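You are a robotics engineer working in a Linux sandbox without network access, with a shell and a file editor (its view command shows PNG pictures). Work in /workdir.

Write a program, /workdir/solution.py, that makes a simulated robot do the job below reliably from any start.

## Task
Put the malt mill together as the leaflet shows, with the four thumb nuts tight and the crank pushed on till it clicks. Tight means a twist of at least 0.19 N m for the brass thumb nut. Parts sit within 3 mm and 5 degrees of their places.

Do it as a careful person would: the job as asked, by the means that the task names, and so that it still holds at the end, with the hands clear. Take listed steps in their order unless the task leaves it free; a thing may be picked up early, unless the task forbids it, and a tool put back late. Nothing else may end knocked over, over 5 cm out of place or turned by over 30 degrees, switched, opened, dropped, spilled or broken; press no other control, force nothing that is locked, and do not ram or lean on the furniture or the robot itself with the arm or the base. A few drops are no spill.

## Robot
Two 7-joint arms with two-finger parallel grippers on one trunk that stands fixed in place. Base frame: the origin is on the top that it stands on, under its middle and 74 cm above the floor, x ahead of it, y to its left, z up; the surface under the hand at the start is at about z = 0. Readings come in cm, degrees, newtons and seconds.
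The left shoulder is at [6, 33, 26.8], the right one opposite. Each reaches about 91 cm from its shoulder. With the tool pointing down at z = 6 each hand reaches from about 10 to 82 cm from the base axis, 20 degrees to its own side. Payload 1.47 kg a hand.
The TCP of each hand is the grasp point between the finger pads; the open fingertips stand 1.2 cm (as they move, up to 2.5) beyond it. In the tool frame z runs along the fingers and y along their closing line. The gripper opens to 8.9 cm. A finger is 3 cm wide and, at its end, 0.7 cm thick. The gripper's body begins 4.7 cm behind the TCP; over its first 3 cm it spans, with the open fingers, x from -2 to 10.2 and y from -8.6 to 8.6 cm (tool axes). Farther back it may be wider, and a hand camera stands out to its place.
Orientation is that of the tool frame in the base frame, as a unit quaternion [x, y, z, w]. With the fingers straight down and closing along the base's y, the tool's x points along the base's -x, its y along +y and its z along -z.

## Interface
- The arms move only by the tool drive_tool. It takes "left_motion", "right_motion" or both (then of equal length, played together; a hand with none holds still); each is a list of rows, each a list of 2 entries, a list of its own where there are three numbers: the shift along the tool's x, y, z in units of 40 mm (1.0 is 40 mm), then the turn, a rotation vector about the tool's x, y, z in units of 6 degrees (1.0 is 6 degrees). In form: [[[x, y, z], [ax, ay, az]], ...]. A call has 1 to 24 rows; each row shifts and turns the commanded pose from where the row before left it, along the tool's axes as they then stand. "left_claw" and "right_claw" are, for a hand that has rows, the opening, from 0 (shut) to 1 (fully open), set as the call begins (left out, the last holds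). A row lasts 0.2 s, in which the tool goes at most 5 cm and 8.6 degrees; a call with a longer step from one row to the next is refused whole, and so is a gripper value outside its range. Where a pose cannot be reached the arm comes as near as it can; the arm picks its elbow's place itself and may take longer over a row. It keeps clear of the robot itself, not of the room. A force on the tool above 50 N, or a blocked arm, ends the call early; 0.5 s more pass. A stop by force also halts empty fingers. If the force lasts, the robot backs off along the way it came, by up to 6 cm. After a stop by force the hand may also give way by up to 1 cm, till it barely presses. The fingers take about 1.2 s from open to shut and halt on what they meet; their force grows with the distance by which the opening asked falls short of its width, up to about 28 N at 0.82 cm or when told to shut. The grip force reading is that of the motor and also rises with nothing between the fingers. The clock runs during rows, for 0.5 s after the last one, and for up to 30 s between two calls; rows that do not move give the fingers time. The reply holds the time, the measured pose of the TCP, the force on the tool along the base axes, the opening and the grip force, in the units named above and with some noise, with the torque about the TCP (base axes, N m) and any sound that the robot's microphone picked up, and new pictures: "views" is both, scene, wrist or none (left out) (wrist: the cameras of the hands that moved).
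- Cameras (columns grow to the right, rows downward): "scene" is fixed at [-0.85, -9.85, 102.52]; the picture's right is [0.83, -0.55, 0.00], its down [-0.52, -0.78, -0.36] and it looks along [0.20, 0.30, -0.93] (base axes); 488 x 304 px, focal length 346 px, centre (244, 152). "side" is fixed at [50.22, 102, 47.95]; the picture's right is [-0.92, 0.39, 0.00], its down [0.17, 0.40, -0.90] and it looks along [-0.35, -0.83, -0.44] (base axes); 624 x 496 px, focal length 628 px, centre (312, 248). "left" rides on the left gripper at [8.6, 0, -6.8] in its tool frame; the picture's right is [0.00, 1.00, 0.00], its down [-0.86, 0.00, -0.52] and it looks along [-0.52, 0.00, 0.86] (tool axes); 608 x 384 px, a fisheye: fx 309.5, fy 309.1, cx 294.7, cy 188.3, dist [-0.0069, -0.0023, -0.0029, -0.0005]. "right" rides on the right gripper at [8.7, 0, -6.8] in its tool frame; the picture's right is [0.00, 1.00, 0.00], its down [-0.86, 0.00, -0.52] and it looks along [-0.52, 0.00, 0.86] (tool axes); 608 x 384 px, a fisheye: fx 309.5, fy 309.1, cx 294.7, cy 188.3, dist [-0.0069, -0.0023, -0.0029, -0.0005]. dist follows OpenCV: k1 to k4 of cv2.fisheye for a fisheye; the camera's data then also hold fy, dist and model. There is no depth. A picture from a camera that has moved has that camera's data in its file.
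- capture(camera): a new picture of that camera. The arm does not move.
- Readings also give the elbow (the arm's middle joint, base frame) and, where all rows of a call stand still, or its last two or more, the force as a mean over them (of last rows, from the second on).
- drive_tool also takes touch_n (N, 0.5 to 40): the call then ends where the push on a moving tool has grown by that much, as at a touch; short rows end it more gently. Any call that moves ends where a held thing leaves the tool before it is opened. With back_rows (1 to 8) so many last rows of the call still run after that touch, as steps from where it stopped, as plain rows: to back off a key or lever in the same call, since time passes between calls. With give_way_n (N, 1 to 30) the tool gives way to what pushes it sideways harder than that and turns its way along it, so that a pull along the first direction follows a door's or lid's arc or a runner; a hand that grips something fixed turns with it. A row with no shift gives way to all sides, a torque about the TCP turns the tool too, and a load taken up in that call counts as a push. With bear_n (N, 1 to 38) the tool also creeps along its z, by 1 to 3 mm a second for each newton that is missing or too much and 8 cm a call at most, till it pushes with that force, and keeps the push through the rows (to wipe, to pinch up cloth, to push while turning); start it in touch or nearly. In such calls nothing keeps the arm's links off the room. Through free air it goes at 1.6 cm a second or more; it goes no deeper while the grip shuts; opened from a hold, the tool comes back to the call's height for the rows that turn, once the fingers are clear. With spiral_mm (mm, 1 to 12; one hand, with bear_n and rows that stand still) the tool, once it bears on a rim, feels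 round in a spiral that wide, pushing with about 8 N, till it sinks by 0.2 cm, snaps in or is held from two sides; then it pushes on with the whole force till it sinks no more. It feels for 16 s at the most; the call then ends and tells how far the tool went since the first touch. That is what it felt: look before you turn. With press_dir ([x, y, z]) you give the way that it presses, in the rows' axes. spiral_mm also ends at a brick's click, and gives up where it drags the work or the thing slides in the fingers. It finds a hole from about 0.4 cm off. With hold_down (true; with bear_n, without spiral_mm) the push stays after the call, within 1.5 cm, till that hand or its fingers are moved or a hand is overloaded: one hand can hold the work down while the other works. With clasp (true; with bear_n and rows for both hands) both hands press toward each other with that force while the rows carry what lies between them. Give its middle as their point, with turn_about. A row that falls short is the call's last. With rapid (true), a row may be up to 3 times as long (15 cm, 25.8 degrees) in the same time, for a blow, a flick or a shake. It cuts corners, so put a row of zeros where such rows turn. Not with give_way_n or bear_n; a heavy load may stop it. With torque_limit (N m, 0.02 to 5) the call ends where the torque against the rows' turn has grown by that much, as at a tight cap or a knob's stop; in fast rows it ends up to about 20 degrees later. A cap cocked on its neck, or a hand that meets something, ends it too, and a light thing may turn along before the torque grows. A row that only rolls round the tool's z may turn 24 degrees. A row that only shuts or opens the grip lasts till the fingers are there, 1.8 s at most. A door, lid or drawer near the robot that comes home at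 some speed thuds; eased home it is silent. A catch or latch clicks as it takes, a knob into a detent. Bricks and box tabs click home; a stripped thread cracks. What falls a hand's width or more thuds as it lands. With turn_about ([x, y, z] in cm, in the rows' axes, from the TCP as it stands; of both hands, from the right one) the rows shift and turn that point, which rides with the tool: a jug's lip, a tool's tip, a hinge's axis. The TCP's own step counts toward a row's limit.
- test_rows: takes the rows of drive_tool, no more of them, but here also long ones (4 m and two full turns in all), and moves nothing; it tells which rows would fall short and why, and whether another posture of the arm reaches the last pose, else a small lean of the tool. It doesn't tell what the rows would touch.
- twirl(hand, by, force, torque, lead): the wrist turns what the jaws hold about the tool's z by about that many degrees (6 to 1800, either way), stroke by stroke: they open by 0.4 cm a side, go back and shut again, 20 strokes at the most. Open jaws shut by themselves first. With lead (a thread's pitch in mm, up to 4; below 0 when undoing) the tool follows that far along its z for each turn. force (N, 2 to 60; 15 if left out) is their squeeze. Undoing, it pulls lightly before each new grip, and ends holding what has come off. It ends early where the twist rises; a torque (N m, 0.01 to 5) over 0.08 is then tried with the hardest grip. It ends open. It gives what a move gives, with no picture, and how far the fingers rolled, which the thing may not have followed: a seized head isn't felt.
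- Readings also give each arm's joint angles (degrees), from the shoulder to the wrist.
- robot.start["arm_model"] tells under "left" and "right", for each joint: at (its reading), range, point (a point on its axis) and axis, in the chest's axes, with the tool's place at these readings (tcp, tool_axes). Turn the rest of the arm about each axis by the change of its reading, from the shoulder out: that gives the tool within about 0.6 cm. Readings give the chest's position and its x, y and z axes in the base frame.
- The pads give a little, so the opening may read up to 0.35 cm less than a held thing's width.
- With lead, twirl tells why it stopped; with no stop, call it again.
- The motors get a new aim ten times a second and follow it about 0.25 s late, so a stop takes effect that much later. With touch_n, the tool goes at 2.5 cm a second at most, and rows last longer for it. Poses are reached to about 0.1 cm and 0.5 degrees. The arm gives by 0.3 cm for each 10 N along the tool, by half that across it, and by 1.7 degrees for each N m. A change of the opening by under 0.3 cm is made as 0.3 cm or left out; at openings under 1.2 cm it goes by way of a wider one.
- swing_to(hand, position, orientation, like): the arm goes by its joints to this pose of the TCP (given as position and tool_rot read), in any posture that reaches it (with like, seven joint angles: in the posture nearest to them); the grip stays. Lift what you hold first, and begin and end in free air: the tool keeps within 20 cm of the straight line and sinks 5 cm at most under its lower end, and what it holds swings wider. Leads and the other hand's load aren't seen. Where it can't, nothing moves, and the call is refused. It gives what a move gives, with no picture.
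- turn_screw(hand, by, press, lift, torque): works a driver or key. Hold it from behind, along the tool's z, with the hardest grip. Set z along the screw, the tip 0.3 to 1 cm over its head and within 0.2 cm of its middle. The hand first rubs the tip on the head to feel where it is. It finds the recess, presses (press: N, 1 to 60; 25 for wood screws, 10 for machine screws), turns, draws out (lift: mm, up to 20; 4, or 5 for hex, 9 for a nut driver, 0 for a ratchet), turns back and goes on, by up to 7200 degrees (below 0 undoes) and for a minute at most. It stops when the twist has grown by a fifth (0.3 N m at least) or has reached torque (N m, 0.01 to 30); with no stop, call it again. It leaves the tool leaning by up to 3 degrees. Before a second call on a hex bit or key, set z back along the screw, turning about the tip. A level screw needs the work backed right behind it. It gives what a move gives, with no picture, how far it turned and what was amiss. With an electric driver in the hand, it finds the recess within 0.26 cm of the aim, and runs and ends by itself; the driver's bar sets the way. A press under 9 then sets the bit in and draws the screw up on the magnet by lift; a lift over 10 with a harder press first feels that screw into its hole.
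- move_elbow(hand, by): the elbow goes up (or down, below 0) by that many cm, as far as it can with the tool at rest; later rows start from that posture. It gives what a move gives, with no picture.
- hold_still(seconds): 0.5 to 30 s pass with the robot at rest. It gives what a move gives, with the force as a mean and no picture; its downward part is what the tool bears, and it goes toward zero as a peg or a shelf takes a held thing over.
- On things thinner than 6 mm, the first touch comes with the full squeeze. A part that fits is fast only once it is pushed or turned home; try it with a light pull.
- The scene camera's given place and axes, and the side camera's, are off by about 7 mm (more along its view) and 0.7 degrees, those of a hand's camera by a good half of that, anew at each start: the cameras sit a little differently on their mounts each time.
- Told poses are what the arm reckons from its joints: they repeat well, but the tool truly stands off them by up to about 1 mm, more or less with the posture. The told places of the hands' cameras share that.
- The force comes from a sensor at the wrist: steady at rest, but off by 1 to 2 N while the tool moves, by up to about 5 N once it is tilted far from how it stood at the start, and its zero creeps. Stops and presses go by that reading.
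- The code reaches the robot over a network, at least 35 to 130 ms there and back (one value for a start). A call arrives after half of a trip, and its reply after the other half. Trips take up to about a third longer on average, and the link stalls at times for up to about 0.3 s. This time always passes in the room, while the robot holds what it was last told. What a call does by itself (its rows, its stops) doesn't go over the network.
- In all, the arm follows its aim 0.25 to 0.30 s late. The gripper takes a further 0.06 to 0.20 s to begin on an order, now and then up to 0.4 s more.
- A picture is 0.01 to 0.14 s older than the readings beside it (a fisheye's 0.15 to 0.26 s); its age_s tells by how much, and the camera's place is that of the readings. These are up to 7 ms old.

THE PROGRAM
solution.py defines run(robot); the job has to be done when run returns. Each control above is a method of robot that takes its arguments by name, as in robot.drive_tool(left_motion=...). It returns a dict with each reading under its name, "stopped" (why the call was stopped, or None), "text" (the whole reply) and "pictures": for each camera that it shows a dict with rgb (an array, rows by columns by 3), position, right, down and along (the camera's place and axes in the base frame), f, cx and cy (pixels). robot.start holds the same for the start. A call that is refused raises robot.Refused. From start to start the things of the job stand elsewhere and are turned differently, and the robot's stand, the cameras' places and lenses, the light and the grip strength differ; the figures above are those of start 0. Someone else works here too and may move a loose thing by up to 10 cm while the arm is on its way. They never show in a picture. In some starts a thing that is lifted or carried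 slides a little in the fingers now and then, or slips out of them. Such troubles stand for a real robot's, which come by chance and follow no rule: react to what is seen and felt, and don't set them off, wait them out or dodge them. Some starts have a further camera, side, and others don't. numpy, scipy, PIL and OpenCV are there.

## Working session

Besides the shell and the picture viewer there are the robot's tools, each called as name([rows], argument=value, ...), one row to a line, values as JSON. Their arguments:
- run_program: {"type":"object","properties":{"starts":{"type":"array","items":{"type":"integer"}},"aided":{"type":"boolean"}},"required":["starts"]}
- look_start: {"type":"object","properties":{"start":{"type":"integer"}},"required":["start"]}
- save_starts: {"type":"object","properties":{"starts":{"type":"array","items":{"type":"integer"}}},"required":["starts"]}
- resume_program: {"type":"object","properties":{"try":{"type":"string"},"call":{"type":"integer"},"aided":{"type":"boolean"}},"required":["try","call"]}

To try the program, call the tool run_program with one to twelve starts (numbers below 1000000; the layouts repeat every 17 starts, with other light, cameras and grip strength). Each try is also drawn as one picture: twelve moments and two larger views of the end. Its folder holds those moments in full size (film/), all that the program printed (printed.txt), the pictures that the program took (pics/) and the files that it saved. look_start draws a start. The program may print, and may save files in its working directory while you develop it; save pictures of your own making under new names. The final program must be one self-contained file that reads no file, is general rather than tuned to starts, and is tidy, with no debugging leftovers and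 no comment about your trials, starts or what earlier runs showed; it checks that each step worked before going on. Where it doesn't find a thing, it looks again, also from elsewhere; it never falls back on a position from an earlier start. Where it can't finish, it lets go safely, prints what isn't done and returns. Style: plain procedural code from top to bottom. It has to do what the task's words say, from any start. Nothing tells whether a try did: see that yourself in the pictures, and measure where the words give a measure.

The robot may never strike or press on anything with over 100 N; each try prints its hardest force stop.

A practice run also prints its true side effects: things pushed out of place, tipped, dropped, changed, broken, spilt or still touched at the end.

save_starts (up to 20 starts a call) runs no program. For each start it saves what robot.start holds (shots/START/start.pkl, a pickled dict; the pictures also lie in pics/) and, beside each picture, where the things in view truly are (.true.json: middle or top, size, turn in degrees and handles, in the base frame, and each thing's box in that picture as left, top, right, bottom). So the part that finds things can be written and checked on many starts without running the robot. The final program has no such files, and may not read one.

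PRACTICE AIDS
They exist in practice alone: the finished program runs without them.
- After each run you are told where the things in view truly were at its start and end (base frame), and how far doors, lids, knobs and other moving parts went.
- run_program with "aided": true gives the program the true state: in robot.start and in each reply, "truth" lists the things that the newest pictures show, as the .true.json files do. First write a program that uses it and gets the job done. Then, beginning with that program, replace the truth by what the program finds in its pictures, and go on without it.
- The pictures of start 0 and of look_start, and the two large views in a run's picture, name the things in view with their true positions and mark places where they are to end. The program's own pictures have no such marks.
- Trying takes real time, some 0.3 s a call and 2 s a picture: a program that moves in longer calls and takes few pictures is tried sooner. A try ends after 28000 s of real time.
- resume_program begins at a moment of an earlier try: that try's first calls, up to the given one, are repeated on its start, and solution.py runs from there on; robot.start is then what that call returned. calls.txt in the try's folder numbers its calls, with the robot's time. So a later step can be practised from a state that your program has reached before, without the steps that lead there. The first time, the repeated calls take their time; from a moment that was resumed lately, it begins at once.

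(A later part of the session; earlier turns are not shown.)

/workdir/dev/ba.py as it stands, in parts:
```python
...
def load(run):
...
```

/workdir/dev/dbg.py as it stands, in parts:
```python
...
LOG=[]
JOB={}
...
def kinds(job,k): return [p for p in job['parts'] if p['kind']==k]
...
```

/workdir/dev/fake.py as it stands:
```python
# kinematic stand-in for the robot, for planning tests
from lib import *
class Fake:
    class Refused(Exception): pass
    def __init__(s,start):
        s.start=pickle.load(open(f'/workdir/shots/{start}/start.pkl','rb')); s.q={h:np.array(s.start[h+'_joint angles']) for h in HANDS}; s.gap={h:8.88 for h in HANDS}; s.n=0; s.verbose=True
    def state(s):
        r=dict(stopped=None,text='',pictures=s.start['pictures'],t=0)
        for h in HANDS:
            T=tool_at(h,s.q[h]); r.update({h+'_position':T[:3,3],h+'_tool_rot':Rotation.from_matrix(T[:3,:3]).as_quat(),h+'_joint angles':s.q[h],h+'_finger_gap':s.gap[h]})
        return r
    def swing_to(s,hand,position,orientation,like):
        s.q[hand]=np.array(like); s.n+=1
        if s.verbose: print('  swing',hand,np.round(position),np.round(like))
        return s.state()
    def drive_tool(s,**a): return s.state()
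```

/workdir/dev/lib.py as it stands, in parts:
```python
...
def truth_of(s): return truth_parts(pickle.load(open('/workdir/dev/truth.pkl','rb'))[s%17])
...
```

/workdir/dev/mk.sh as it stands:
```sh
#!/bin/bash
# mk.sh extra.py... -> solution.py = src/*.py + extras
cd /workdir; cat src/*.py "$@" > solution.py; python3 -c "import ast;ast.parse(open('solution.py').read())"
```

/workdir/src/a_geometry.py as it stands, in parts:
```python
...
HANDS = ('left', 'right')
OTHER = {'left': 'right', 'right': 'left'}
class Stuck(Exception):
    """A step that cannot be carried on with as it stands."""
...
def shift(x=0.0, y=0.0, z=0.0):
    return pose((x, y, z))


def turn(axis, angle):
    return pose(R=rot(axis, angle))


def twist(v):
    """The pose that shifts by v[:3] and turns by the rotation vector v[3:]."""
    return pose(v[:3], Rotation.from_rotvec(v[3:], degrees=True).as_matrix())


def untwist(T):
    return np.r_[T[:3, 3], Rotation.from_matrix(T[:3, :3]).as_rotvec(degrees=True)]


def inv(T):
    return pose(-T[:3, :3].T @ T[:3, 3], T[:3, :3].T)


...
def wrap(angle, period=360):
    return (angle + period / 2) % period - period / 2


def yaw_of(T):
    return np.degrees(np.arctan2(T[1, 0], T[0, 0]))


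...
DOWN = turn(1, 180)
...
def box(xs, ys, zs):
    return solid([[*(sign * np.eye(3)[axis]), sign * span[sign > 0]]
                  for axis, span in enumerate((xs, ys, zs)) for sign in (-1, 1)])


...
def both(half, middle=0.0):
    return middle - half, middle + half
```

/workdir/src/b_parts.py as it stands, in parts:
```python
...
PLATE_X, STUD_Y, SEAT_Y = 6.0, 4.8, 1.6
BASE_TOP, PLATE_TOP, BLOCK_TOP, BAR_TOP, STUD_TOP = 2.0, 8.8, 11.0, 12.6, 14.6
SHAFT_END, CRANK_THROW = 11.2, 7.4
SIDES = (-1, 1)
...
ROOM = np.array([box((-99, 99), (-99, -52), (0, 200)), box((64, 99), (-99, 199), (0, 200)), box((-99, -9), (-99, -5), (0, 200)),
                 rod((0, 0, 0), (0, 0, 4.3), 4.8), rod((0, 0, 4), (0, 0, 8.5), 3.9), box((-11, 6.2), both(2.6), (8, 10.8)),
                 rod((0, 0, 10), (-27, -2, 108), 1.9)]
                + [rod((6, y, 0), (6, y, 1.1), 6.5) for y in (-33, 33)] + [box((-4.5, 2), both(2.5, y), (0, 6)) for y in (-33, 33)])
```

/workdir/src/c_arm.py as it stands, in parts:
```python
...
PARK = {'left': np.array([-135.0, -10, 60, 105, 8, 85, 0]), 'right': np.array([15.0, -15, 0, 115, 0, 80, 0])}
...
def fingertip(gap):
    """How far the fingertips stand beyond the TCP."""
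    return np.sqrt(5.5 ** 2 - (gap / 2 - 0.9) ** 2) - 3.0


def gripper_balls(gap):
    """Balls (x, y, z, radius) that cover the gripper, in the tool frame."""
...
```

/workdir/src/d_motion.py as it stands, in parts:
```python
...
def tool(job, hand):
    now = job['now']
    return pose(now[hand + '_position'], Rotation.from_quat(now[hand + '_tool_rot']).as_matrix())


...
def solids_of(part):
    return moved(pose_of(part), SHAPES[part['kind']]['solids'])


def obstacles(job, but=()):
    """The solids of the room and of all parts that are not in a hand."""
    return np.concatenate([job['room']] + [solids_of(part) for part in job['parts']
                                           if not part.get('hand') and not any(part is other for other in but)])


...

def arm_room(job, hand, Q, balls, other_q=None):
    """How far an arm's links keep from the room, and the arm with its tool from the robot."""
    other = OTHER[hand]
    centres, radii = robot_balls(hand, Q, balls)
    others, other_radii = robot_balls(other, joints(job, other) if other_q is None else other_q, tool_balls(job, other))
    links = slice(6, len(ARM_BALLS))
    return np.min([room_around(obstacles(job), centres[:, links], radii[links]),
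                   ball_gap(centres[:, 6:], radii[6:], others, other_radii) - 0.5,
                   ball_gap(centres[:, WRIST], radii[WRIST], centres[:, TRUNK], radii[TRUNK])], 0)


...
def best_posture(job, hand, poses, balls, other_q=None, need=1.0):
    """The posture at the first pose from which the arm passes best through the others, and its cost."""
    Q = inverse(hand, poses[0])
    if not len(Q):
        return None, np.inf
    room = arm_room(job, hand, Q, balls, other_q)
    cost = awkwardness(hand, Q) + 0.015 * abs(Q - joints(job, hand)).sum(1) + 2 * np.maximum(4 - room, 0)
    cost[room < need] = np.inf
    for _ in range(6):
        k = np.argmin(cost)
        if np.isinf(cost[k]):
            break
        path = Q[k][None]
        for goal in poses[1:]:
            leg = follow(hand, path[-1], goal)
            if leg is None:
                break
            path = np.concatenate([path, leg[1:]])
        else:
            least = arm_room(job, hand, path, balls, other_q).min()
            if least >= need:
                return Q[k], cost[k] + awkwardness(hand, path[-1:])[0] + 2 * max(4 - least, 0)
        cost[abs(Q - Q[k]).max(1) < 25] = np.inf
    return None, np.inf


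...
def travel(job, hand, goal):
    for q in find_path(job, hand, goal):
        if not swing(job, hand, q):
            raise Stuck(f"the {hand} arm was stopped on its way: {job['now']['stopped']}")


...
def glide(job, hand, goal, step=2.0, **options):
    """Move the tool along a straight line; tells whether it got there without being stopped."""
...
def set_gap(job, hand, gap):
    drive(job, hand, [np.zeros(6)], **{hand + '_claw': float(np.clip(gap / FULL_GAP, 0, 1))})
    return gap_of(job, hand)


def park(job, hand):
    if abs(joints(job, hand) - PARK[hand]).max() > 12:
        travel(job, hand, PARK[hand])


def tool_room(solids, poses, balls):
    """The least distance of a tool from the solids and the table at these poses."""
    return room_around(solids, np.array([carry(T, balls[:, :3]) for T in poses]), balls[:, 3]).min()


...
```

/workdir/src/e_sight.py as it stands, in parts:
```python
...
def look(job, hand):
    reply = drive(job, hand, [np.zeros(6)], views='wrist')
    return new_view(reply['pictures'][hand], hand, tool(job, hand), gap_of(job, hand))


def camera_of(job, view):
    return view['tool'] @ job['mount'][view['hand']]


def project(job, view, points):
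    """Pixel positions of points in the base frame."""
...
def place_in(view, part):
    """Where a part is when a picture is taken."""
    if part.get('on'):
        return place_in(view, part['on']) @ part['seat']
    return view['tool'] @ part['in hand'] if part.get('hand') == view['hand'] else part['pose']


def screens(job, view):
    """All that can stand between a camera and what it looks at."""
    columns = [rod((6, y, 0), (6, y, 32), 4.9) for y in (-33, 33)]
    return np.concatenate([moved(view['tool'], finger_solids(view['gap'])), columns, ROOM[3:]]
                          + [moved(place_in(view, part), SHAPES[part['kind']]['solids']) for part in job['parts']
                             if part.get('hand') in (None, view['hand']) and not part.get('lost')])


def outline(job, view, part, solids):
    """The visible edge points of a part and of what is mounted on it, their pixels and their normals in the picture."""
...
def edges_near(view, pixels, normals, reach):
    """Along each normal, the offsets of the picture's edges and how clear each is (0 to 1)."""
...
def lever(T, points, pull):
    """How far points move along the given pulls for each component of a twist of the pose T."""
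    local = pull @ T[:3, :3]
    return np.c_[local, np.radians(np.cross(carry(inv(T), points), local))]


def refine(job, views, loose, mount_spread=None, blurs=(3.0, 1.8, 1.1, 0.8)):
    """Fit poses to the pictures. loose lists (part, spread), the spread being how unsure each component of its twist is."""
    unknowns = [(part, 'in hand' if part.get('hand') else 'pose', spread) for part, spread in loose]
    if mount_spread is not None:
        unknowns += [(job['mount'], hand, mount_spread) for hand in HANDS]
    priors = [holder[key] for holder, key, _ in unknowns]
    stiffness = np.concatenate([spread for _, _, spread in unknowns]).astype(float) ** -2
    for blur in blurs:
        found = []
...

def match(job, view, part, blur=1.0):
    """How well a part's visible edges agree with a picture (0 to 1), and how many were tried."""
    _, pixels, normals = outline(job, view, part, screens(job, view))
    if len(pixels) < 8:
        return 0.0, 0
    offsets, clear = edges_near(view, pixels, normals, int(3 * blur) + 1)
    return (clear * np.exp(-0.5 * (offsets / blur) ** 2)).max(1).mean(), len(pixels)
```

View /workdir/v/a.png

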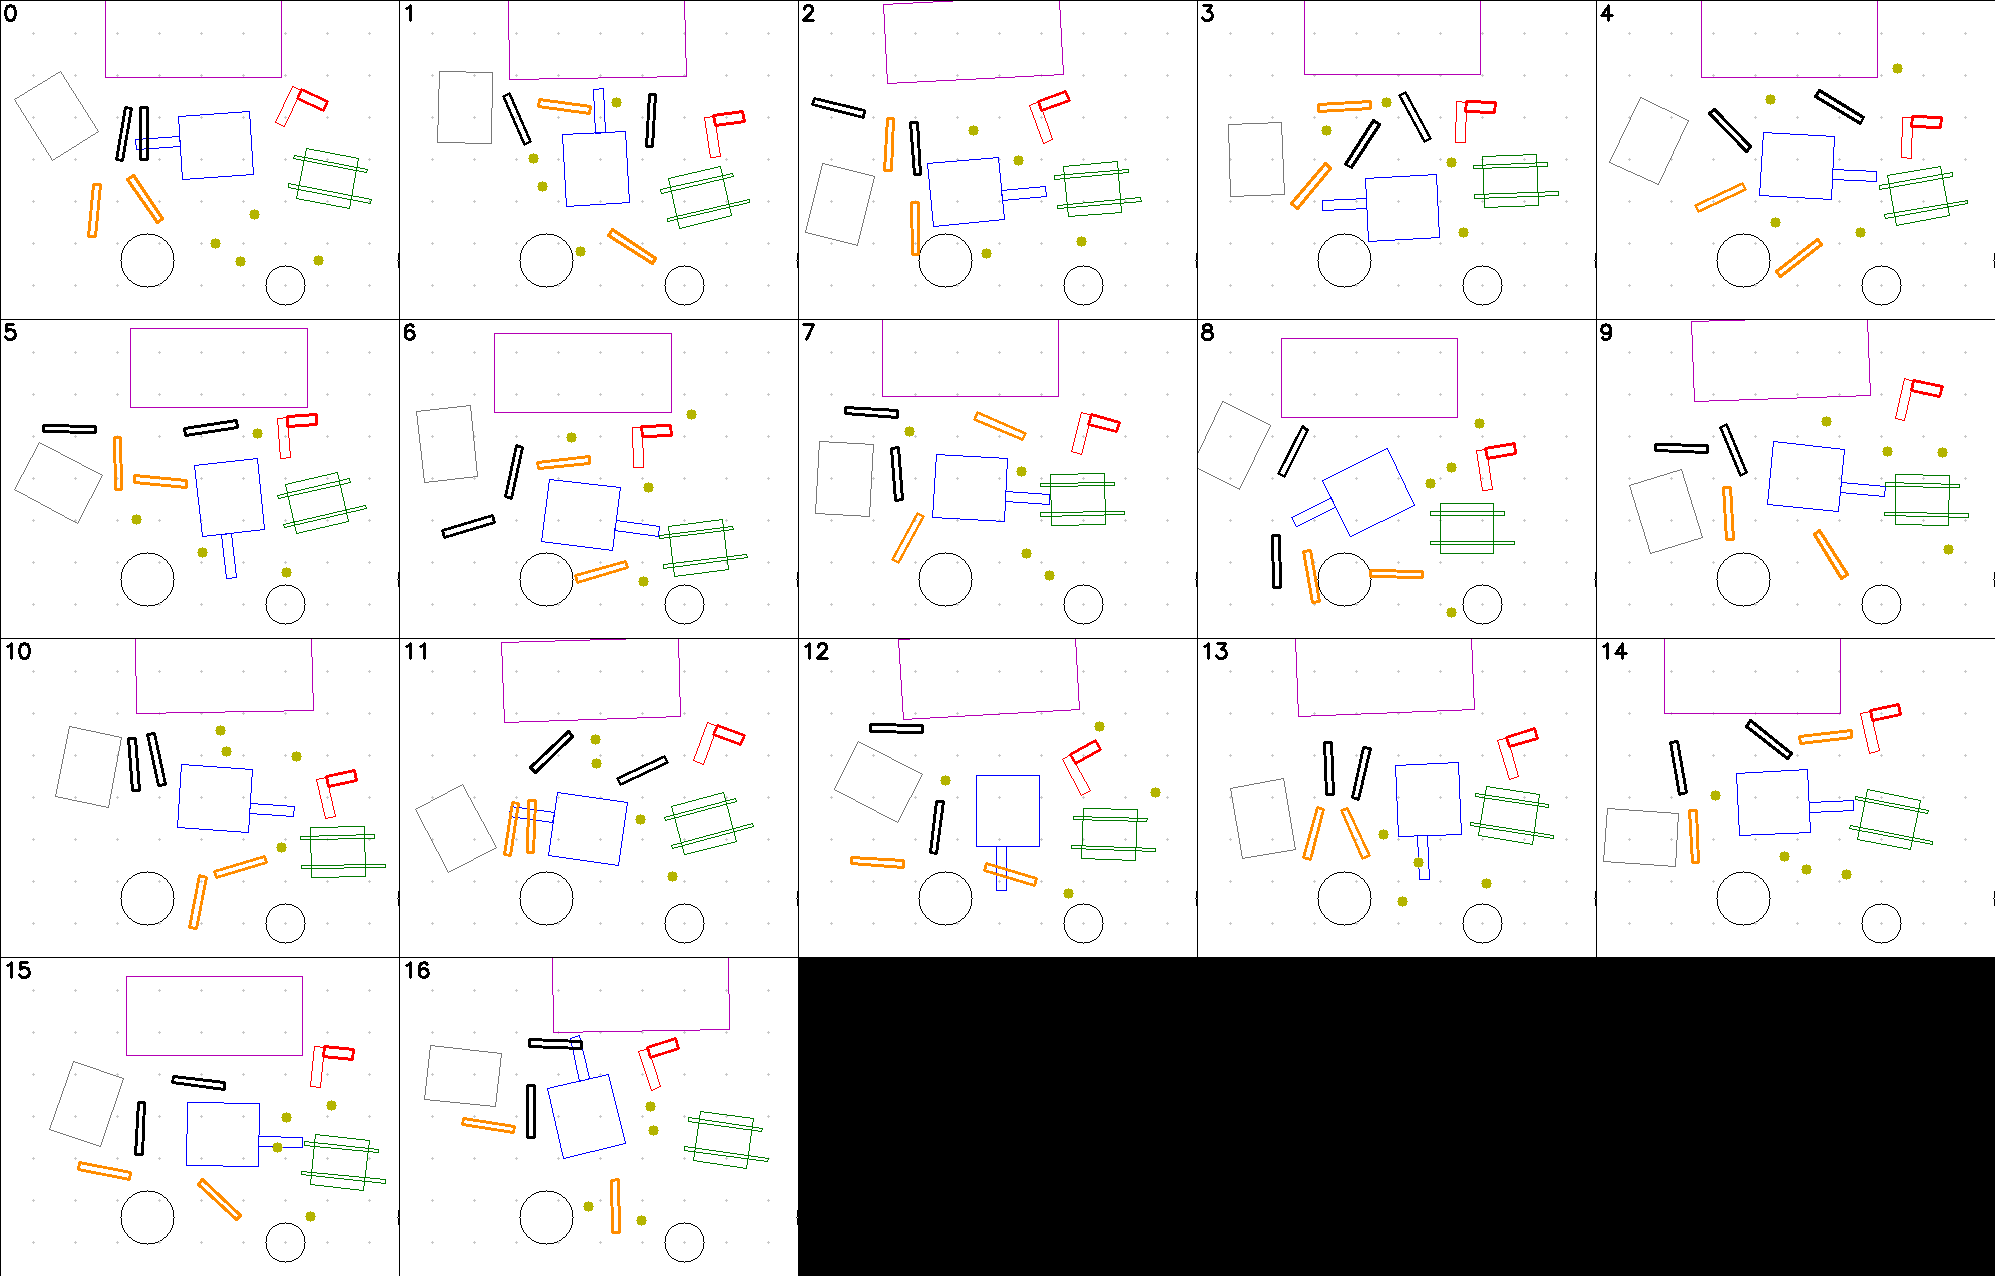

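```bash
cd /workdir; python3 - <<'EOF'
import re
s=open('src/d_motion.py').read()
s=s.replace('''    """The solids of the room and of all parts that are not in a hand."""
    return np.concatenate([job['room']] + [solids_of(part) for part in job['parts']
                                           if not part.get('hand') and not any(part is other for other in but)])
''','''    """The solids of the room and of all parts that lie in a known place."""
    return np.concatenate([job['room']] + [solids_of(part) for part in job['parts']
                                           if not part.get('hand') and not part.get('lost') and not any(part is other for other in but)])
''')
s=s.replace('''def arm_room(job, hand, Q, balls, other_q=None):
    """How far an arm's links keep from the room, and the arm with its tool from the robot."""''','''def arm_room(job, hand, Q, balls, other_q=None, margin=3.3):
    """How far an arm's links keep from the room, and the arm with its tool from the robot, less a margin."""''')
s=s.replace("others, other_radii) - 0.5,","others, other_radii) - margin,")
s=s.replace("least = arm_room(job, hand, path, balls, other_q).min()","least = arm_room(job, hand, path, balls, other_q, 0.5).min()")
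open('src/d_motion.py','w').write(s)

s=open('src/e_sight.py').read()
old=s[s.index("def refine("):s.index("def match(")]
new='''def pivot_of(part):
    """The frame in which a part's pose is unsure: its own, or the finger pads' while it is held."""
    return inv(part['in hand']) @ shift(z=1.7) if part.get('hand') else np.eye(4)


def refine(job, views, loose, mount_spread=None, blurs=(3.0, 1.8, 1.1, 0.8)):
    """Fit poses to the pictures. loose lists (part, spread), the spread being how unsure each component of its twist is."""
    unknowns = [(part, 'in hand' if part.get('hand') else 'pose', pivot_of(part), spread) for part, spread in loose]
    if mount_spread is not None:
        unknowns += [(job['mount'], hand, np.eye(4), mount_spread) for hand in HANDS]
    priors = [holder[key] for holder, key, _, _ in unknowns]
    stiffness = np.concatenate([unknown[3] for unknown in unknowns]).astype(float) ** -2
    strain = np.zeros(len(stiffness))
    for blur in blurs:
        found = []
        for view in views:
            solids = screens(job, view)
            for k, (part, _) in enumerate(loose):
                points, pixels, normals = outline(job, view, part, solids)
                if len(points) < 8:
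                    continue
                pull = ((project(job, view, points[:, None] + 0.01 * np.eye(3)) - pixels[:, None]) * normals[:, None]).sum(-1) / 0.01
                J = np.zeros((len(points), len(unknowns), 6))
                J[:, k] = lever(place_in(view, part) @ unknowns[k][2], points, pull)
                if mount_spread is not None:
                    J[:, len(loose) + HANDS.index(view['hand'])] = -lever(camera_of(job, view), points, pull)
                found.append((J.reshape(len(points), -1), *edges_near(view, pixels, normals, int(2.5 * blur) + 2)))
        if not found:
            return
        J, offsets, clear = [np.concatenate(column) for column in zip(*found)]
        step = np.zeros(len(strain))
        for _ in range(5):
            likely = clear * np.exp(-0.5 * ((offsets - (J @ step)[:, None]) / blur) ** 2)
            total = likely.sum(1) + 1e-9
            weighted = J.T * total / (total + 0.3) / (1.5 * blur) ** 2
            step = np.linalg.solve(weighted @ J + np.diag(stiffness), weighted @ ((likely * offsets).sum(1) / total) - stiffness * strain)
        strain += step
        for (holder, key, pivot, _), prior, change in zip(unknowns, priors, strain.reshape(-1, 6)):
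            holder[key] = prior @ pivot @ twist(change) @ inv(pivot)


'''
s=s.replace(old,new)
open('src/e_sight.py','w').write(s)
EOF
cat > src/g_handle.py <<'EOF'
# ---------------------------------------------------------------- taking and carrying

WIDTH = {'frame': 1.6, 'block': 1.6, 'bar': 1.6, 'idler': 3.0, 'drive': 3.0, 'nut': 2.6, 'hopper': 0.2, 'crank': 2.4}
OPENING, HOVER = 1.6, 7.0
HELD = (0.3, 0.04, 0.2, 0.4, 3, 0.4)


def grip(kind, point, yaw, pitch=0):
    """The tool pose, in a part's frame, that has the middle of the fingertips at this point."""
    return shift(*point) @ turn(2, yaw) @ DOWN @ turn(1, pitch) @ shift(z=-fingertip(WIDTH[kind]))


def grips_to_fit(kind):
    """The (grip, penalty) choices with which a part can be put into the mill."""
    if kind in ('block', 'bar'):
        return [(grip(kind, (0, 0, 0.5 if kind == 'block' else 0.65), yaw), 0) for yaw in (90, 270)]
    if kind in ROLLERS:
        return [(grip(kind, (0, 0, -1.2 if kind == 'idler' else -0.7), yaw), 0) for yaw in (0, 180)]
    if kind == 'nut':
        return [(grip(kind, (0, 0, 0.45), yaw), 0) for yaw in range(0, 360, 30)]
    if kind == 'hopper':
        return [(grip(kind, (0, 6.3 * side, 8.55), yaw), 0) for side in SIDES for yaw in (0, 180)]
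    if kind == 'crank':
        return [(grip(kind, (5, CRANK_THROW, -0.8), yaw), 0) for yaw in (0, 180)]
    return [(grip(kind, (PLATE_X * side, 0, PLATE_TOP - 3.6), yaw), 0) for side in SIDES for yaw in (90, 270)]


def plan_move(job, part, grips, ways):
    """The best hand, grip and way to take a part and bring it along one of the ways, or None.

    A way is (poses of the part from free air to its place, penalty)."""
    kind, solids = part['kind'], obstacles(job, [part])
    fingers = gripper_balls(WIDTH[kind] + OPENING)
    best = {'cost': np.inf}
    for hold, penalty in sorted(grips, key=lambda choice: choice[1]):
        approach = [part['pose'] @ hold @ shift(z=-back) for back in np.linspace(HOVER, 0, 5)]
        room = tool_room(solids, approach, fingers)
        if room < 0.25:
            continue
        for hand in HANDS:
            cost = penalty + 10 * max(1 - room, 0)
            if cost < best['cost']:
                posture, effort = best_posture(job, hand, [approach[0], approach[-1]], fingers, PARK[OTHER[hand]])
                cost += effort
            for way, way_penalty in ways:
                poses = [T @ hold for T in way]
                if cost + way_penalty < best['cost'] and tool_room(solids, poses[:1], fingers) > 0.5:
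                    goal, effort = best_posture(job, hand, poses, fingers, PARK[OTHER[hand]])
                    if cost + way_penalty + effort < best['cost']:
                        best = {'cost': cost + way_penalty + effort, 'hand': hand, 'grip': hold, 'from': posture, 'way': way, 'to': goal}
    return best if 'hand' in best else None


def take(job, part, plan):
    """Look at a part from above, grip it and make sure that it is between the fingers."""
    hand, kind = plan['hand'], part['kind']
    park(job, OTHER[hand])
    set_gap(job, hand, WIDTH[kind] + OPENING)
    travel(job, hand, plan['from'])
    views = []
    for back in (HOVER, 2.5):
        glide(job, hand, part['pose'] @ plan['grip'] @ shift(z=-back))
        views.append(look(job, hand))
        before = part['pose']
        refine(job, views, [(part, LYING)])
        print('  take', kind, hand, untwist(inv(before) @ part['pose']), match(job, views[-1], part))
    if not glide(job, hand, part['pose'] @ plan['grip'], step=0.5, touch_n=6):
        raise Stuck(f'the fingers met something at the {kind}')
    gap = set_gap(job, hand, 0)
    if abs(gap - WIDTH[kind]) > 0.4:
        raise Stuck(f'the {kind} is not between the fingers')
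    part.update({'hand': hand, 'in hand': inv(plan['grip'])})


def let_go(job, hand, part, seat=None):
    part.update(pose=tool(job, hand) @ part['in hand'], hand=None)
    if seat is not None:
        part.update(on=job['frame'], seat=seat)
    set_gap(job, hand, WIDTH[part['kind']] + OPENING)


def line_up(job, hand, part, seat):
    """Bring a held part to a pose in the mill's frame, by pictures that show both."""
    views = []
    for _ in range(2):
        views.append(look(job, hand))
        a, b = job['frame']['pose'], part['in hand']
        refine(job, views[-1:], [(job['frame'], LYING), (part, HELD)])
        print('  line', untwist(inv(a) @ job['frame']['pose']), untwist(part['in hand'] @ inv(b)), '%.2f %d' % match(job, views[-1], job['frame']), '%.2f %d' % match(job, views[-1], part))
        glide(job, hand, job['frame']['pose'] @ seat @ inv(part['in hand']), step=0.5)
EOF
cat >> dev/dbg.py <<'EOF'
def saved_job(robot,s):
    job=pickle.load(open(f'/workdir/dev/job_s{s}.pkl','rb'))
    F=job['parts'][0]
    ty=[t for t in pickle.load(open('/workdir/dev/truth.pkl','rb'))[s%17] if 'frame' in t['name']][0]['yaw']
    if abs(wrap(yaw_of(F['pose'])-ty))>90: F['pose']=F['pose']@turn(2,180)
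    job.update(robot=robot,now=robot.start,frame=F,room=np.concatenate([ROOM,[box((10,99),(64,199),(0,10.5))]]))
    return job
def my_start():
    import os,re
    return int(re.search(r'start(\d+)',os.getcwd()).group(1))
def resumed_job(robot,run,n):
    import glob
    L=pickle.load(open(glob.glob(f'/workdir/runs/{run}_*/log.pkl')[0] if '_' not in run else f'/workdir/runs/{run}/log.pkl','rb'))
    job=L[n]['job'] if n<len(L) else pickle.load(open(f'/workdir/runs/{run}/job.pkl','rb'))
    job.update(robot=robot,now=robot.start,frame=job['parts'][0])
    return job
def dump():
    pickle.dump(LOG,open('log.pkl','wb'))
    if JOB: pickle.dump({k:v for k,v in JOB['job'].items() if k not in ('robot','now')},open('job.pkl','wb'))
def rel(job,part):
    T=tool(job,part['hand'])@part['in hand']
    return (inv(job['frame']['pose'])@T)[:3,3]
EOF
cat > dev/x4.py <<'EOF'
AXIS_Z=10.9
def mount(job,kind,seats,rise,force=8,short=0):
    F=job['frame']
    loose=[p for p in kinds(job,kind) if not p.get('on')]
    plans=[(plan_move(job,p,grips_to_fit(kind),[([F['pose']@shift(z=z)@S for z in (rise+3,0)],0) for S in seats]),p) for p in loose]
    plan,part=min([x for x in plans if x[0]],key=lambda x:x[0]['cost'])
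    h=plan['hand']; seat=inv(F['pose'])@plan['way'][-1]
    take(job,part,plan)
    glide(job,h,shift(z=6)@tool(job,h)); hold(job,h,'lifted '+kind)
    travel(job,h,plan['to'])
    glide(job,h,F['pose']@shift(z=rise)@seat@inv(part['in hand']))
    line_up(job,h,part,shift(z=rise)@seat)
    glide(job,h,F['pose']@shift(z=short-0.3)@seat@inv(part['in hand']),step=0.3,touch_n=force)
    hold(job,h,'down %s'%rel(job,part))
    look(job,h)
    return h,part,seat
def away(job,h,part,seat,opening=None):
    let_go(job,h,part,seat); hold(job,h,'open'); glide(job,h,tool(job,h)@shift(z=-9)); v=look(job,h); print('  after %.2f %d'%match(job,v,part))
def run(robot):
    job=saved_job(robot,my_start())
    try:
        for x in (-6,6):
            away(job,*mount(job,'block',[shift(x,0,PLATE_TOP)@turn(2,a) for a in (0,180)],6.6))
        away(job,*mount(job,'idler',[shift(0,SEAT_Y,AXIS_Z)@turn(2,a) for a in (0,180)],5))
        away(job,*mount(job,'drive',[shift(0,-SEAT_Y,AXIS_Z)@turn(0,50)],5))
    except Stuck as e: print('STUCK',e)
    finally: dump()
EOF
dev/mk.sh dev/dbg.py dev/x4.py; cat > dev/p1.py <<'EOF'
from fake import *
exec(open('/workdir/dev/dbg.py').read())
call=_call
for s in (4,9,10,15):
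    R=Fake(s); job=saved_job(R,s); job['now']=R.state(); F=job['frame']
    for kind,seats,rise in (('block',[shift(6,0,PLATE_TOP)@turn(2,a) for a in (0,180)],6.6),('idler',[shift(0,SEAT_Y,10.9)@turn(2,a) for a in (0,180)],5),('drive',[shift(0,-SEAT_Y,10.9)@turn(0,50)],5)):
        for p in kinds(job,kind):
            t=time.time(); pl=plan_move(job,p,grips_to_fit(kind),[([F['pose']@shift(z=z)@S for z in (rise+3,0)],0) for S in seats])
            print(s,kind,p['pose'][:2,3].round(),pl and (pl['hand'],round(pl['cost']),pl['from'].round(),pl['to'].round()),'%.1f'%(time.time()-t))
EOF
cd dev; python3 p1.py
```

```text
4 block [ 6. 20.] ('left', 74, array([-161.,   43., -136.,  168., -143.,  -52.,  157.]), array([ 32., -36.,   8., 151.,   5.,  65.,  33.])) 0.2
4 block [21. 38.] ('left', 60, array([ 47., -35., -47., 163., 146., -48., 145.]), array([ 32., -36.,   8., 151.,   5.,  65.,  33.])) 0.2
4 idler [25. -8.] ('left', 18, array([-50., -17., 114., 130.,  22.,  45., 149.]), array([ 21., -39.,   7., 155.,   5.,  64., 111.])) 0.3
4 drive [18. -9.] ('left', 71, array([-27., -25.,  99., 132.,  34.,  49., 149.]), array([-129.,   37., -138.,  169.,  140.,  -43.,   25.])) 0.2
9 block [22. 37.] ('left', 57, array([  57.,  -36.,  -49.,  163.,  144.,  -49., -137.]), array([  40.,  -29.,    1.,  147.,    1.,   63., -145.])) 0.1
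9 block [12. 12.] ('right', 10, array([  44.,   10.,   38.,  130.,   -9.,   42., -123.]), array([  35.,    9.,   28.,  109.,   -5.,   63., -109.])) 0.2
9 idler [ 29. -10.] ('left', 15, array([ 60.,  12.,   2., 124.,  -0.,  44., -29.]), array([ 35., -32.,  -4., 151.,  -3.,  62., -63.])) 0.3
9 drive [ 22. -10.] ('left', 65, array([ 66.,   6.,   4., 130.,  -1.,  43., -21.]), array([-139.,   36., -135.,  166.,  137.,  -36., -159.])) 0.2
10 block [13. 11.] ('right', 11, array([ 44.,   8.,  36., 133.,  -7.,  41., -21.]), array([  33.,    6.,   30.,  113.,   -3.,   62., -111.])) 0.2
10 block [ 5. 21.] None 0.1
10 idler [ 21. -12.] ('left', 15, array([ 70.,  11.,   2., 125.,  -1.,  44., -17.]), array([ 46., -33., -12., 151.,  -7.,  62., -55.])) 0.2
10 drive [ 14. -12.] None 0.2
15 block [10. 16.] ('right', 15, array([  48.,   17.,   38.,  123.,  -15.,   45., -131.]), array([  -0.,   -1.,   65.,  120.,    1.,   61., -115.])) 0.2
15 block [17. 43.] None 0.0
15 idler [ 23. -13.] ('left', 17, array([ 73.,  13.,  -3., 122.,   1.,  45., -27.]), array([ 47., -37.,  -6., 154.,  -4.,  63., -47.])) 0.2
15 drive [ 16. -12.] ('left', 44, array([ 80.,   8.,  -2., 128.,   1.,  43., -19.]), array([ 153.,  -19.,  -46.,  164.,  117.,  -74., -115.])) 0.2
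```

```bash
cd /workdir/dev; cat > p2.py <<'EOF'
from fake import *
exec(open('/workdir/dev/dbg.py').read())
call=_call
R=Fake(4); job=saved_job(R,4); job['now']=R.state(); F=job['frame']
job['parts']=[p for p in job['parts'] if p['kind'] in('frame','leaflet')]
fingers=gripper_balls(4.6)
for yaw in (0,-30,-45,-60,-90,-135,180,135,90):
    print('yaw',yaw)
    for x in (33,29,25):
        row=[]
        for y in (24,18,12,6):
            F['pose']=shift(x,y)@turn(2,yaw)
            c=[]
            for h in HANDS:
                c.append(min(best_posture(job,h,[F['pose']@shift(0,-1.6,10.9+z)@turn(0,50)@g for z in (8,0)],fingers,PARK[OTHER[h]])[1] for g,_ in grips_to_fit('drive')))
            row.append('%4.0f/%-4.0f'%tuple(c))
        print('  x',x,' '.join(row))
EOF
python3 p2.py
```

```text
yaw 0
  x 33    6/14      7/14     13/17    inf/16  
  x 29    5/12      6/12      8/15     11/16  
  x 25    5/10      6/11      7/16      9/17  
yaw -30
  x 33    6/11      6/7       7/6       9/13  
  x 29    8/10      6/8       7/9       8/21  
  x 25    9/11      6/9       7/16      8/27  
yaw -45
  x 33   14/19      7/12      7/10      8/18  
  x 29   17/20      7/14      6/10      8/19  
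  x 25   18/24      7/21      6/28      7/21  
yaw -60
  x 33   27/18     14/16      7/16      7/13  
  x 29   30/20     16/15      7/15      7/22  
  x 25   30/21     16/17      8/15      7/19  
yaw -90
  x 33  inf/inf   inf/19     26/9      14/9   
  x 29  inf/inf   inf/inf    28/8      15/8   
  x 25  inf/inf    46/18     28/9      17/9   
yaw -135
  x 33   55/inf   inf/inf    64/inf    52/inf 
  x 29  inf/inf   inf/inf   inf/inf    56/inf 
  x 25  inf/inf   inf/inf   inf/inf    68/inf 
yaw 180
  x 33    6/inf    10/inf    12/inf    11/25  
  x 29   11/inf    17/inf    22/inf    21/22  
  x 25   21/inf    36/inf    31/inf    27/24  
yaw 135
  x 33    5/inf     5/inf     5/inf     6/inf 
  x 29    3/inf     4/inf     4/inf     5/21  
  x 25    3/inf     4/inf     4/inf     5/16  
yaw 90
  x 33    9/inf    10/inf    11/22     13/18  
  x 29    4/inf     5/22      6/16      8/12  
  x 25    3/31      4/18      5/13      6/10  
```

```bash
cd /workdir; python3 - <<'EOF'
s=open('src/g_handle.py').read()
s=s.replace('''def plan_move(''','''def grips_to_move(kind):
    """Further grips, slanted or off the middle, for a part that lies in a tight place."""
    slants = [(pitch, 0.4 + 1.5 * abs(np.sin(np.radians(pitch)))) for pitch in (0, -15, 15, -30, 30, -45, 45)]
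    if kind == 'nut':
        return [(grip(kind, (0, 0, min(z, 1.0)), yaw, pitch), abs(pitch) / 4) for pitch, z in slants[:5] for yaw in range(0, 360, 30)]
    if kind in ('block', 'bar'):
        return [(grip(kind, (0, y, z), yaw, pitch), abs(pitch) / 4 + 2 * abs(y))
                for pitch, z in slants[:7 if kind == 'block' else 5] for y in (0, -2.5, 2.5, -4.5, 4.5) for yaw in (90, 270)]
    return grips_to_fit(kind)


def plan_move(''')
open('src/g_handle.py','w').write(s)
EOF
cd dev; cat > p3.py <<'EOF'
from fake import *
exec(open('/workdir/dev/dbg.py').read())
call=_call
for s in range(17):
    R=Fake(s); job=dict(parts=truth_of(s),robot=R,now=R.state(),room=np.concatenate([ROOM,[box((10,99),(64,199),(0,10.5))]]))
    out=[]; t=time.time()
    for p in job['parts']:
        if p['kind'] in('leaflet','cradle'): continue
        way=[([shift(z=8)@p['pose']],0)]
        def best(grips):
            fingers=gripper_balls(WIDTH[p['kind']]+OPENING); solids=obstacles(job,[p]); b=(np.inf,)
            for g,pen in sorted(grips,key=lambda c:c[1]):
                if pen>b[0]: break
                ap=[p['pose']@g@shift(z=-k) for k in np.linspace(HOVER,0,5)]
                if tool_room(solids,ap,fingers)<0.25: continue
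                for h in HANDS:
                    q,c=best_posture(job,h,[ap[0],ap[-1]],fingers,PARK[OTHER[h]])
                    if c+pen<b[0]: b=(c+pen,h[0],pen)
            return b
        b=best(grips_to_fit(p['kind']))
        if b[0]>35:
            b2=best(grips_to_move(p['kind']))
            out.append('%s(%.0f,%.0f) %.0f -> %.0f%s'%(p['kind'],*p['pose'][:2,3],b[0],b2[0],b2[1:]))
    print(s,' | '.join(out),'%.0fs'%(time.time()-t),flush=True)
EOF
python3 p3.py
```

```text
0 block(21,33) 57 -> 22('l', 7.5) | bar(36,34) inf -> 8('l', 3.75) | block(18,46) 48 -> 14('l', 7.5) | bar(36,38) inf -> 14('l', 7.5) | nut(6,-8) inf -> 14('l', 3.75) 6s
1 bar(40,40) inf -> 17('l', 9.0) | nut(24,34) 44 -> 14('l', 7.5) | nut(8,25) inf -> 29('l', 7.5) 3s
2 block(14,40) inf -> inf() | nut(8,23) inf -> 24('l', 7.5) | nut(10,1) inf -> 8('r', 3.75) 4s
3 block(24,41) inf -> 14('l', 7.5) 3s
4 block(6,20) 65 -> 17('l', 11.25) | block(21,38) 50 -> 35('l', 12.5) | nut(15,25) 70 -> 25('l', 7.5) 5s
5 block(34,40) inf -> 7('l', 3.75) | bar(42,52) inf -> 11('l', 5.0) | nut(20,35) 53 -> 15('l', 7.5) | nut(12,20) 56 -> 14('r', 3.75) | nut(8,-0) inf -> 9('l', 3.75) | crank(36,1) inf -> inf() 4s
6 block(34,29) inf -> 13('l', 8.75) | block(8,20) 68 -> 20('l', 12.5) | drive(10,-4) inf -> inf() 4s
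7 block(16,42) inf -> 39('l', 20.25) | bar(31,44) inf -> inf() 2s
8 block(7,41) inf -> 31('l', 20.25) | bar(36,45) inf -> 7('l', 5.0) | block(7,20) inf -> 18('r', 3.75) | bar(10,49) 48 -> 21('l', 7.5) | nut(-2,7) inf -> 18('r', 3.75) 5s
9 block(22,36) 48 -> 14('l', 7.5) | bar(37,48) inf -> 20('l', 12.5) | nut(13,-16) 49 -> 12('r', 7.5) 5s
10 block(5,21) 70 -> 26('r', 7.5) | bar(38,36) inf -> inf() 4s
11 block(23,36) 49 -> 13('l', 7.5) | block(22,41) inf -> 13('l', 7.5) 2s
12 bar(23,35) 50 -> 19('l', 3.75) | block(15,49) 45 -> 19('l', 3.75) | bar(46,44) inf -> inf() | nut(34,33) inf -> 26('r', 3.75) | nut(7,4) inf -> 9('r', 3.75) 3s
13 block(22,30) 54 -> 15('l', 7.5) | block(22,40) inf -> 18('l', 12.5) | nut(10,-1) inf -> 8('r', 3.75) | nut(5,19) 59 -> 14('r', 3.75) 5s
14 block(21,45) inf -> inf() | nut(16,23) 57 -> 18('r', 3.75) 3s
15 block(17,43) inf -> inf() | bar(38,21) inf -> 8('l', 3.75) | bar(27,35) inf -> 31('l', 12.75) | nut(6,-6) inf -> 12('l', 3.75) 3s
16 bar(47,31) inf -> 12('l', 5.0) | block(28,47) inf -> inf() | nut(9,23) inf -> 23('l', 7.5) 4s
```

```bash
cd /workdir; sed -i 's/^OPENING, HOVER = 1.6, 7.0/OPENING, HOVER = 1.0, 7.0/' src/g_handle.py; cd dev; cat > p4.py <<'EOF'
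from fake import *
exec(open('/workdir/dev/dbg.py').read())
call=_call
for s in range(17):
    R=Fake(s); job=dict(parts=truth_of(s),robot=R,now=R.state(),room=np.concatenate([ROOM,[box((10,99),(64,199),(0,10.5))]]))
    out=[]; t=time.time()
    for p in job['parts']:
        if p['kind'] in('leaflet','cradle'): continue
        fingers=gripper_balls(WIDTH[p['kind']]+OPENING); solids=obstacles(job,[p])
        rs=[]
        for g,pen in grips_to_fit(p['kind']):
            ap=[p['pose']@g@shift(z=-k) for k in np.linspace(HOVER,0,5)]
            r=tool_room(solids,ap,fingers)
            c=min(best_posture(job,h,[ap[0],ap[-1]],fingers,PARK[OTHER[h]])[1] for h in HANDS)
            who=min([(tool_room(solids_of(o),ap,fingers),o['kind']) for o in job['parts'] if o is not p]+[(tool_room(job['room'],ap,fingers),'room')])[1]
            rs.append((r,c,who))
        if not any(r>0.25 and c<np.inf for r,c,_ in rs):
            rs=sorted(rs,key=lambda r:-r[0])[:2]
            out.append('%s(%.0f,%.0f) '%(p['kind'],*p['pose'][:2,3])+' '.join('%.1f/%.0f/%s'%r for r in rs))
    print(s,' | '.join(out),flush=True)
EOF
python3 p4.py
```

```text
0 bar(36,34) 0.2/12/hopper -0.3/8/hopper | bar(36,38) -0.8/6/hopper -1.3/8/hopper | nut(6,-8) 0.0/9/room 0.0/13/room
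1 bar(40,40) -0.8/12/hopper -0.8/5/hopper | nut(8,25) 0.4/inf/room 0.4/inf/room
2 block(14,40) 0.4/inf/frame 0.4/inf/frame | nut(8,23) 0.8/inf/bar 0.8/inf/bar | nut(10,1) 0.0/5/room 0.0/6/room
3 block(24,41) 0.0/50/hopper -0.3/47/hopper
4 
5 block(34,40) -0.9/10/hopper -0.9/12/hopper | bar(42,52) -0.8/6/hopper -0.8/4/hopper | nut(8,-0) -1.4/4/room -2.1/5/room
6 block(34,29) -0.1/14/frame -0.1/11/frame | drive(10,-4) -1.1/5/room -1.6/13/room
7 block(16,42) -0.2/61/hopper -0.5/63/hopper | bar(31,44) -0.8/11/hopper -0.8/14/hopper
8 block(7,41) -0.6/inf/room -0.6/inf/room | bar(36,45) 0.1/6/hopper 0.1/3/hopper | block(7,20) 0.8/inf/bar 0.8/inf/bar | nut(-2,7) -0.5/27/room -1.0/23/room
9 bar(37,48) -1.5/6/hopper -1.9/3/hopper
10 bar(38,36) -1.3/8/hopper -1.5/7/hopper
11 block(22,41) -0.9/45/hopper -0.9/47/hopper
12 bar(46,44) -0.1/7/hopper -0.6/4/hopper | nut(34,33) 0.0/14/hopper -0.4/14/hopper | nut(7,4) -1.5/10/room -1.6/9/room
13 block(22,40) -0.9/50/hopper -0.9/49/hopper | nut(10,-1) 0.0/4/room -0.2/4/room
14 block(21,45) -1.5/45/hopper -1.6/46/hopper
15 block(17,43) -0.9/51/hopper -0.9/57/hopper | bar(38,21) -0.1/6/frame -0.1/3/frame | bar(27,35) 0.2/37/hopper 0.0/39/hopper | nut(6,-6) -0.3/10/room -0.4/11/room
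16 block(28,47) -1.0/18/hopper -1.0/15/hopper | nut(9,23) 0.8/inf/bar 0.8/inf/bar
```

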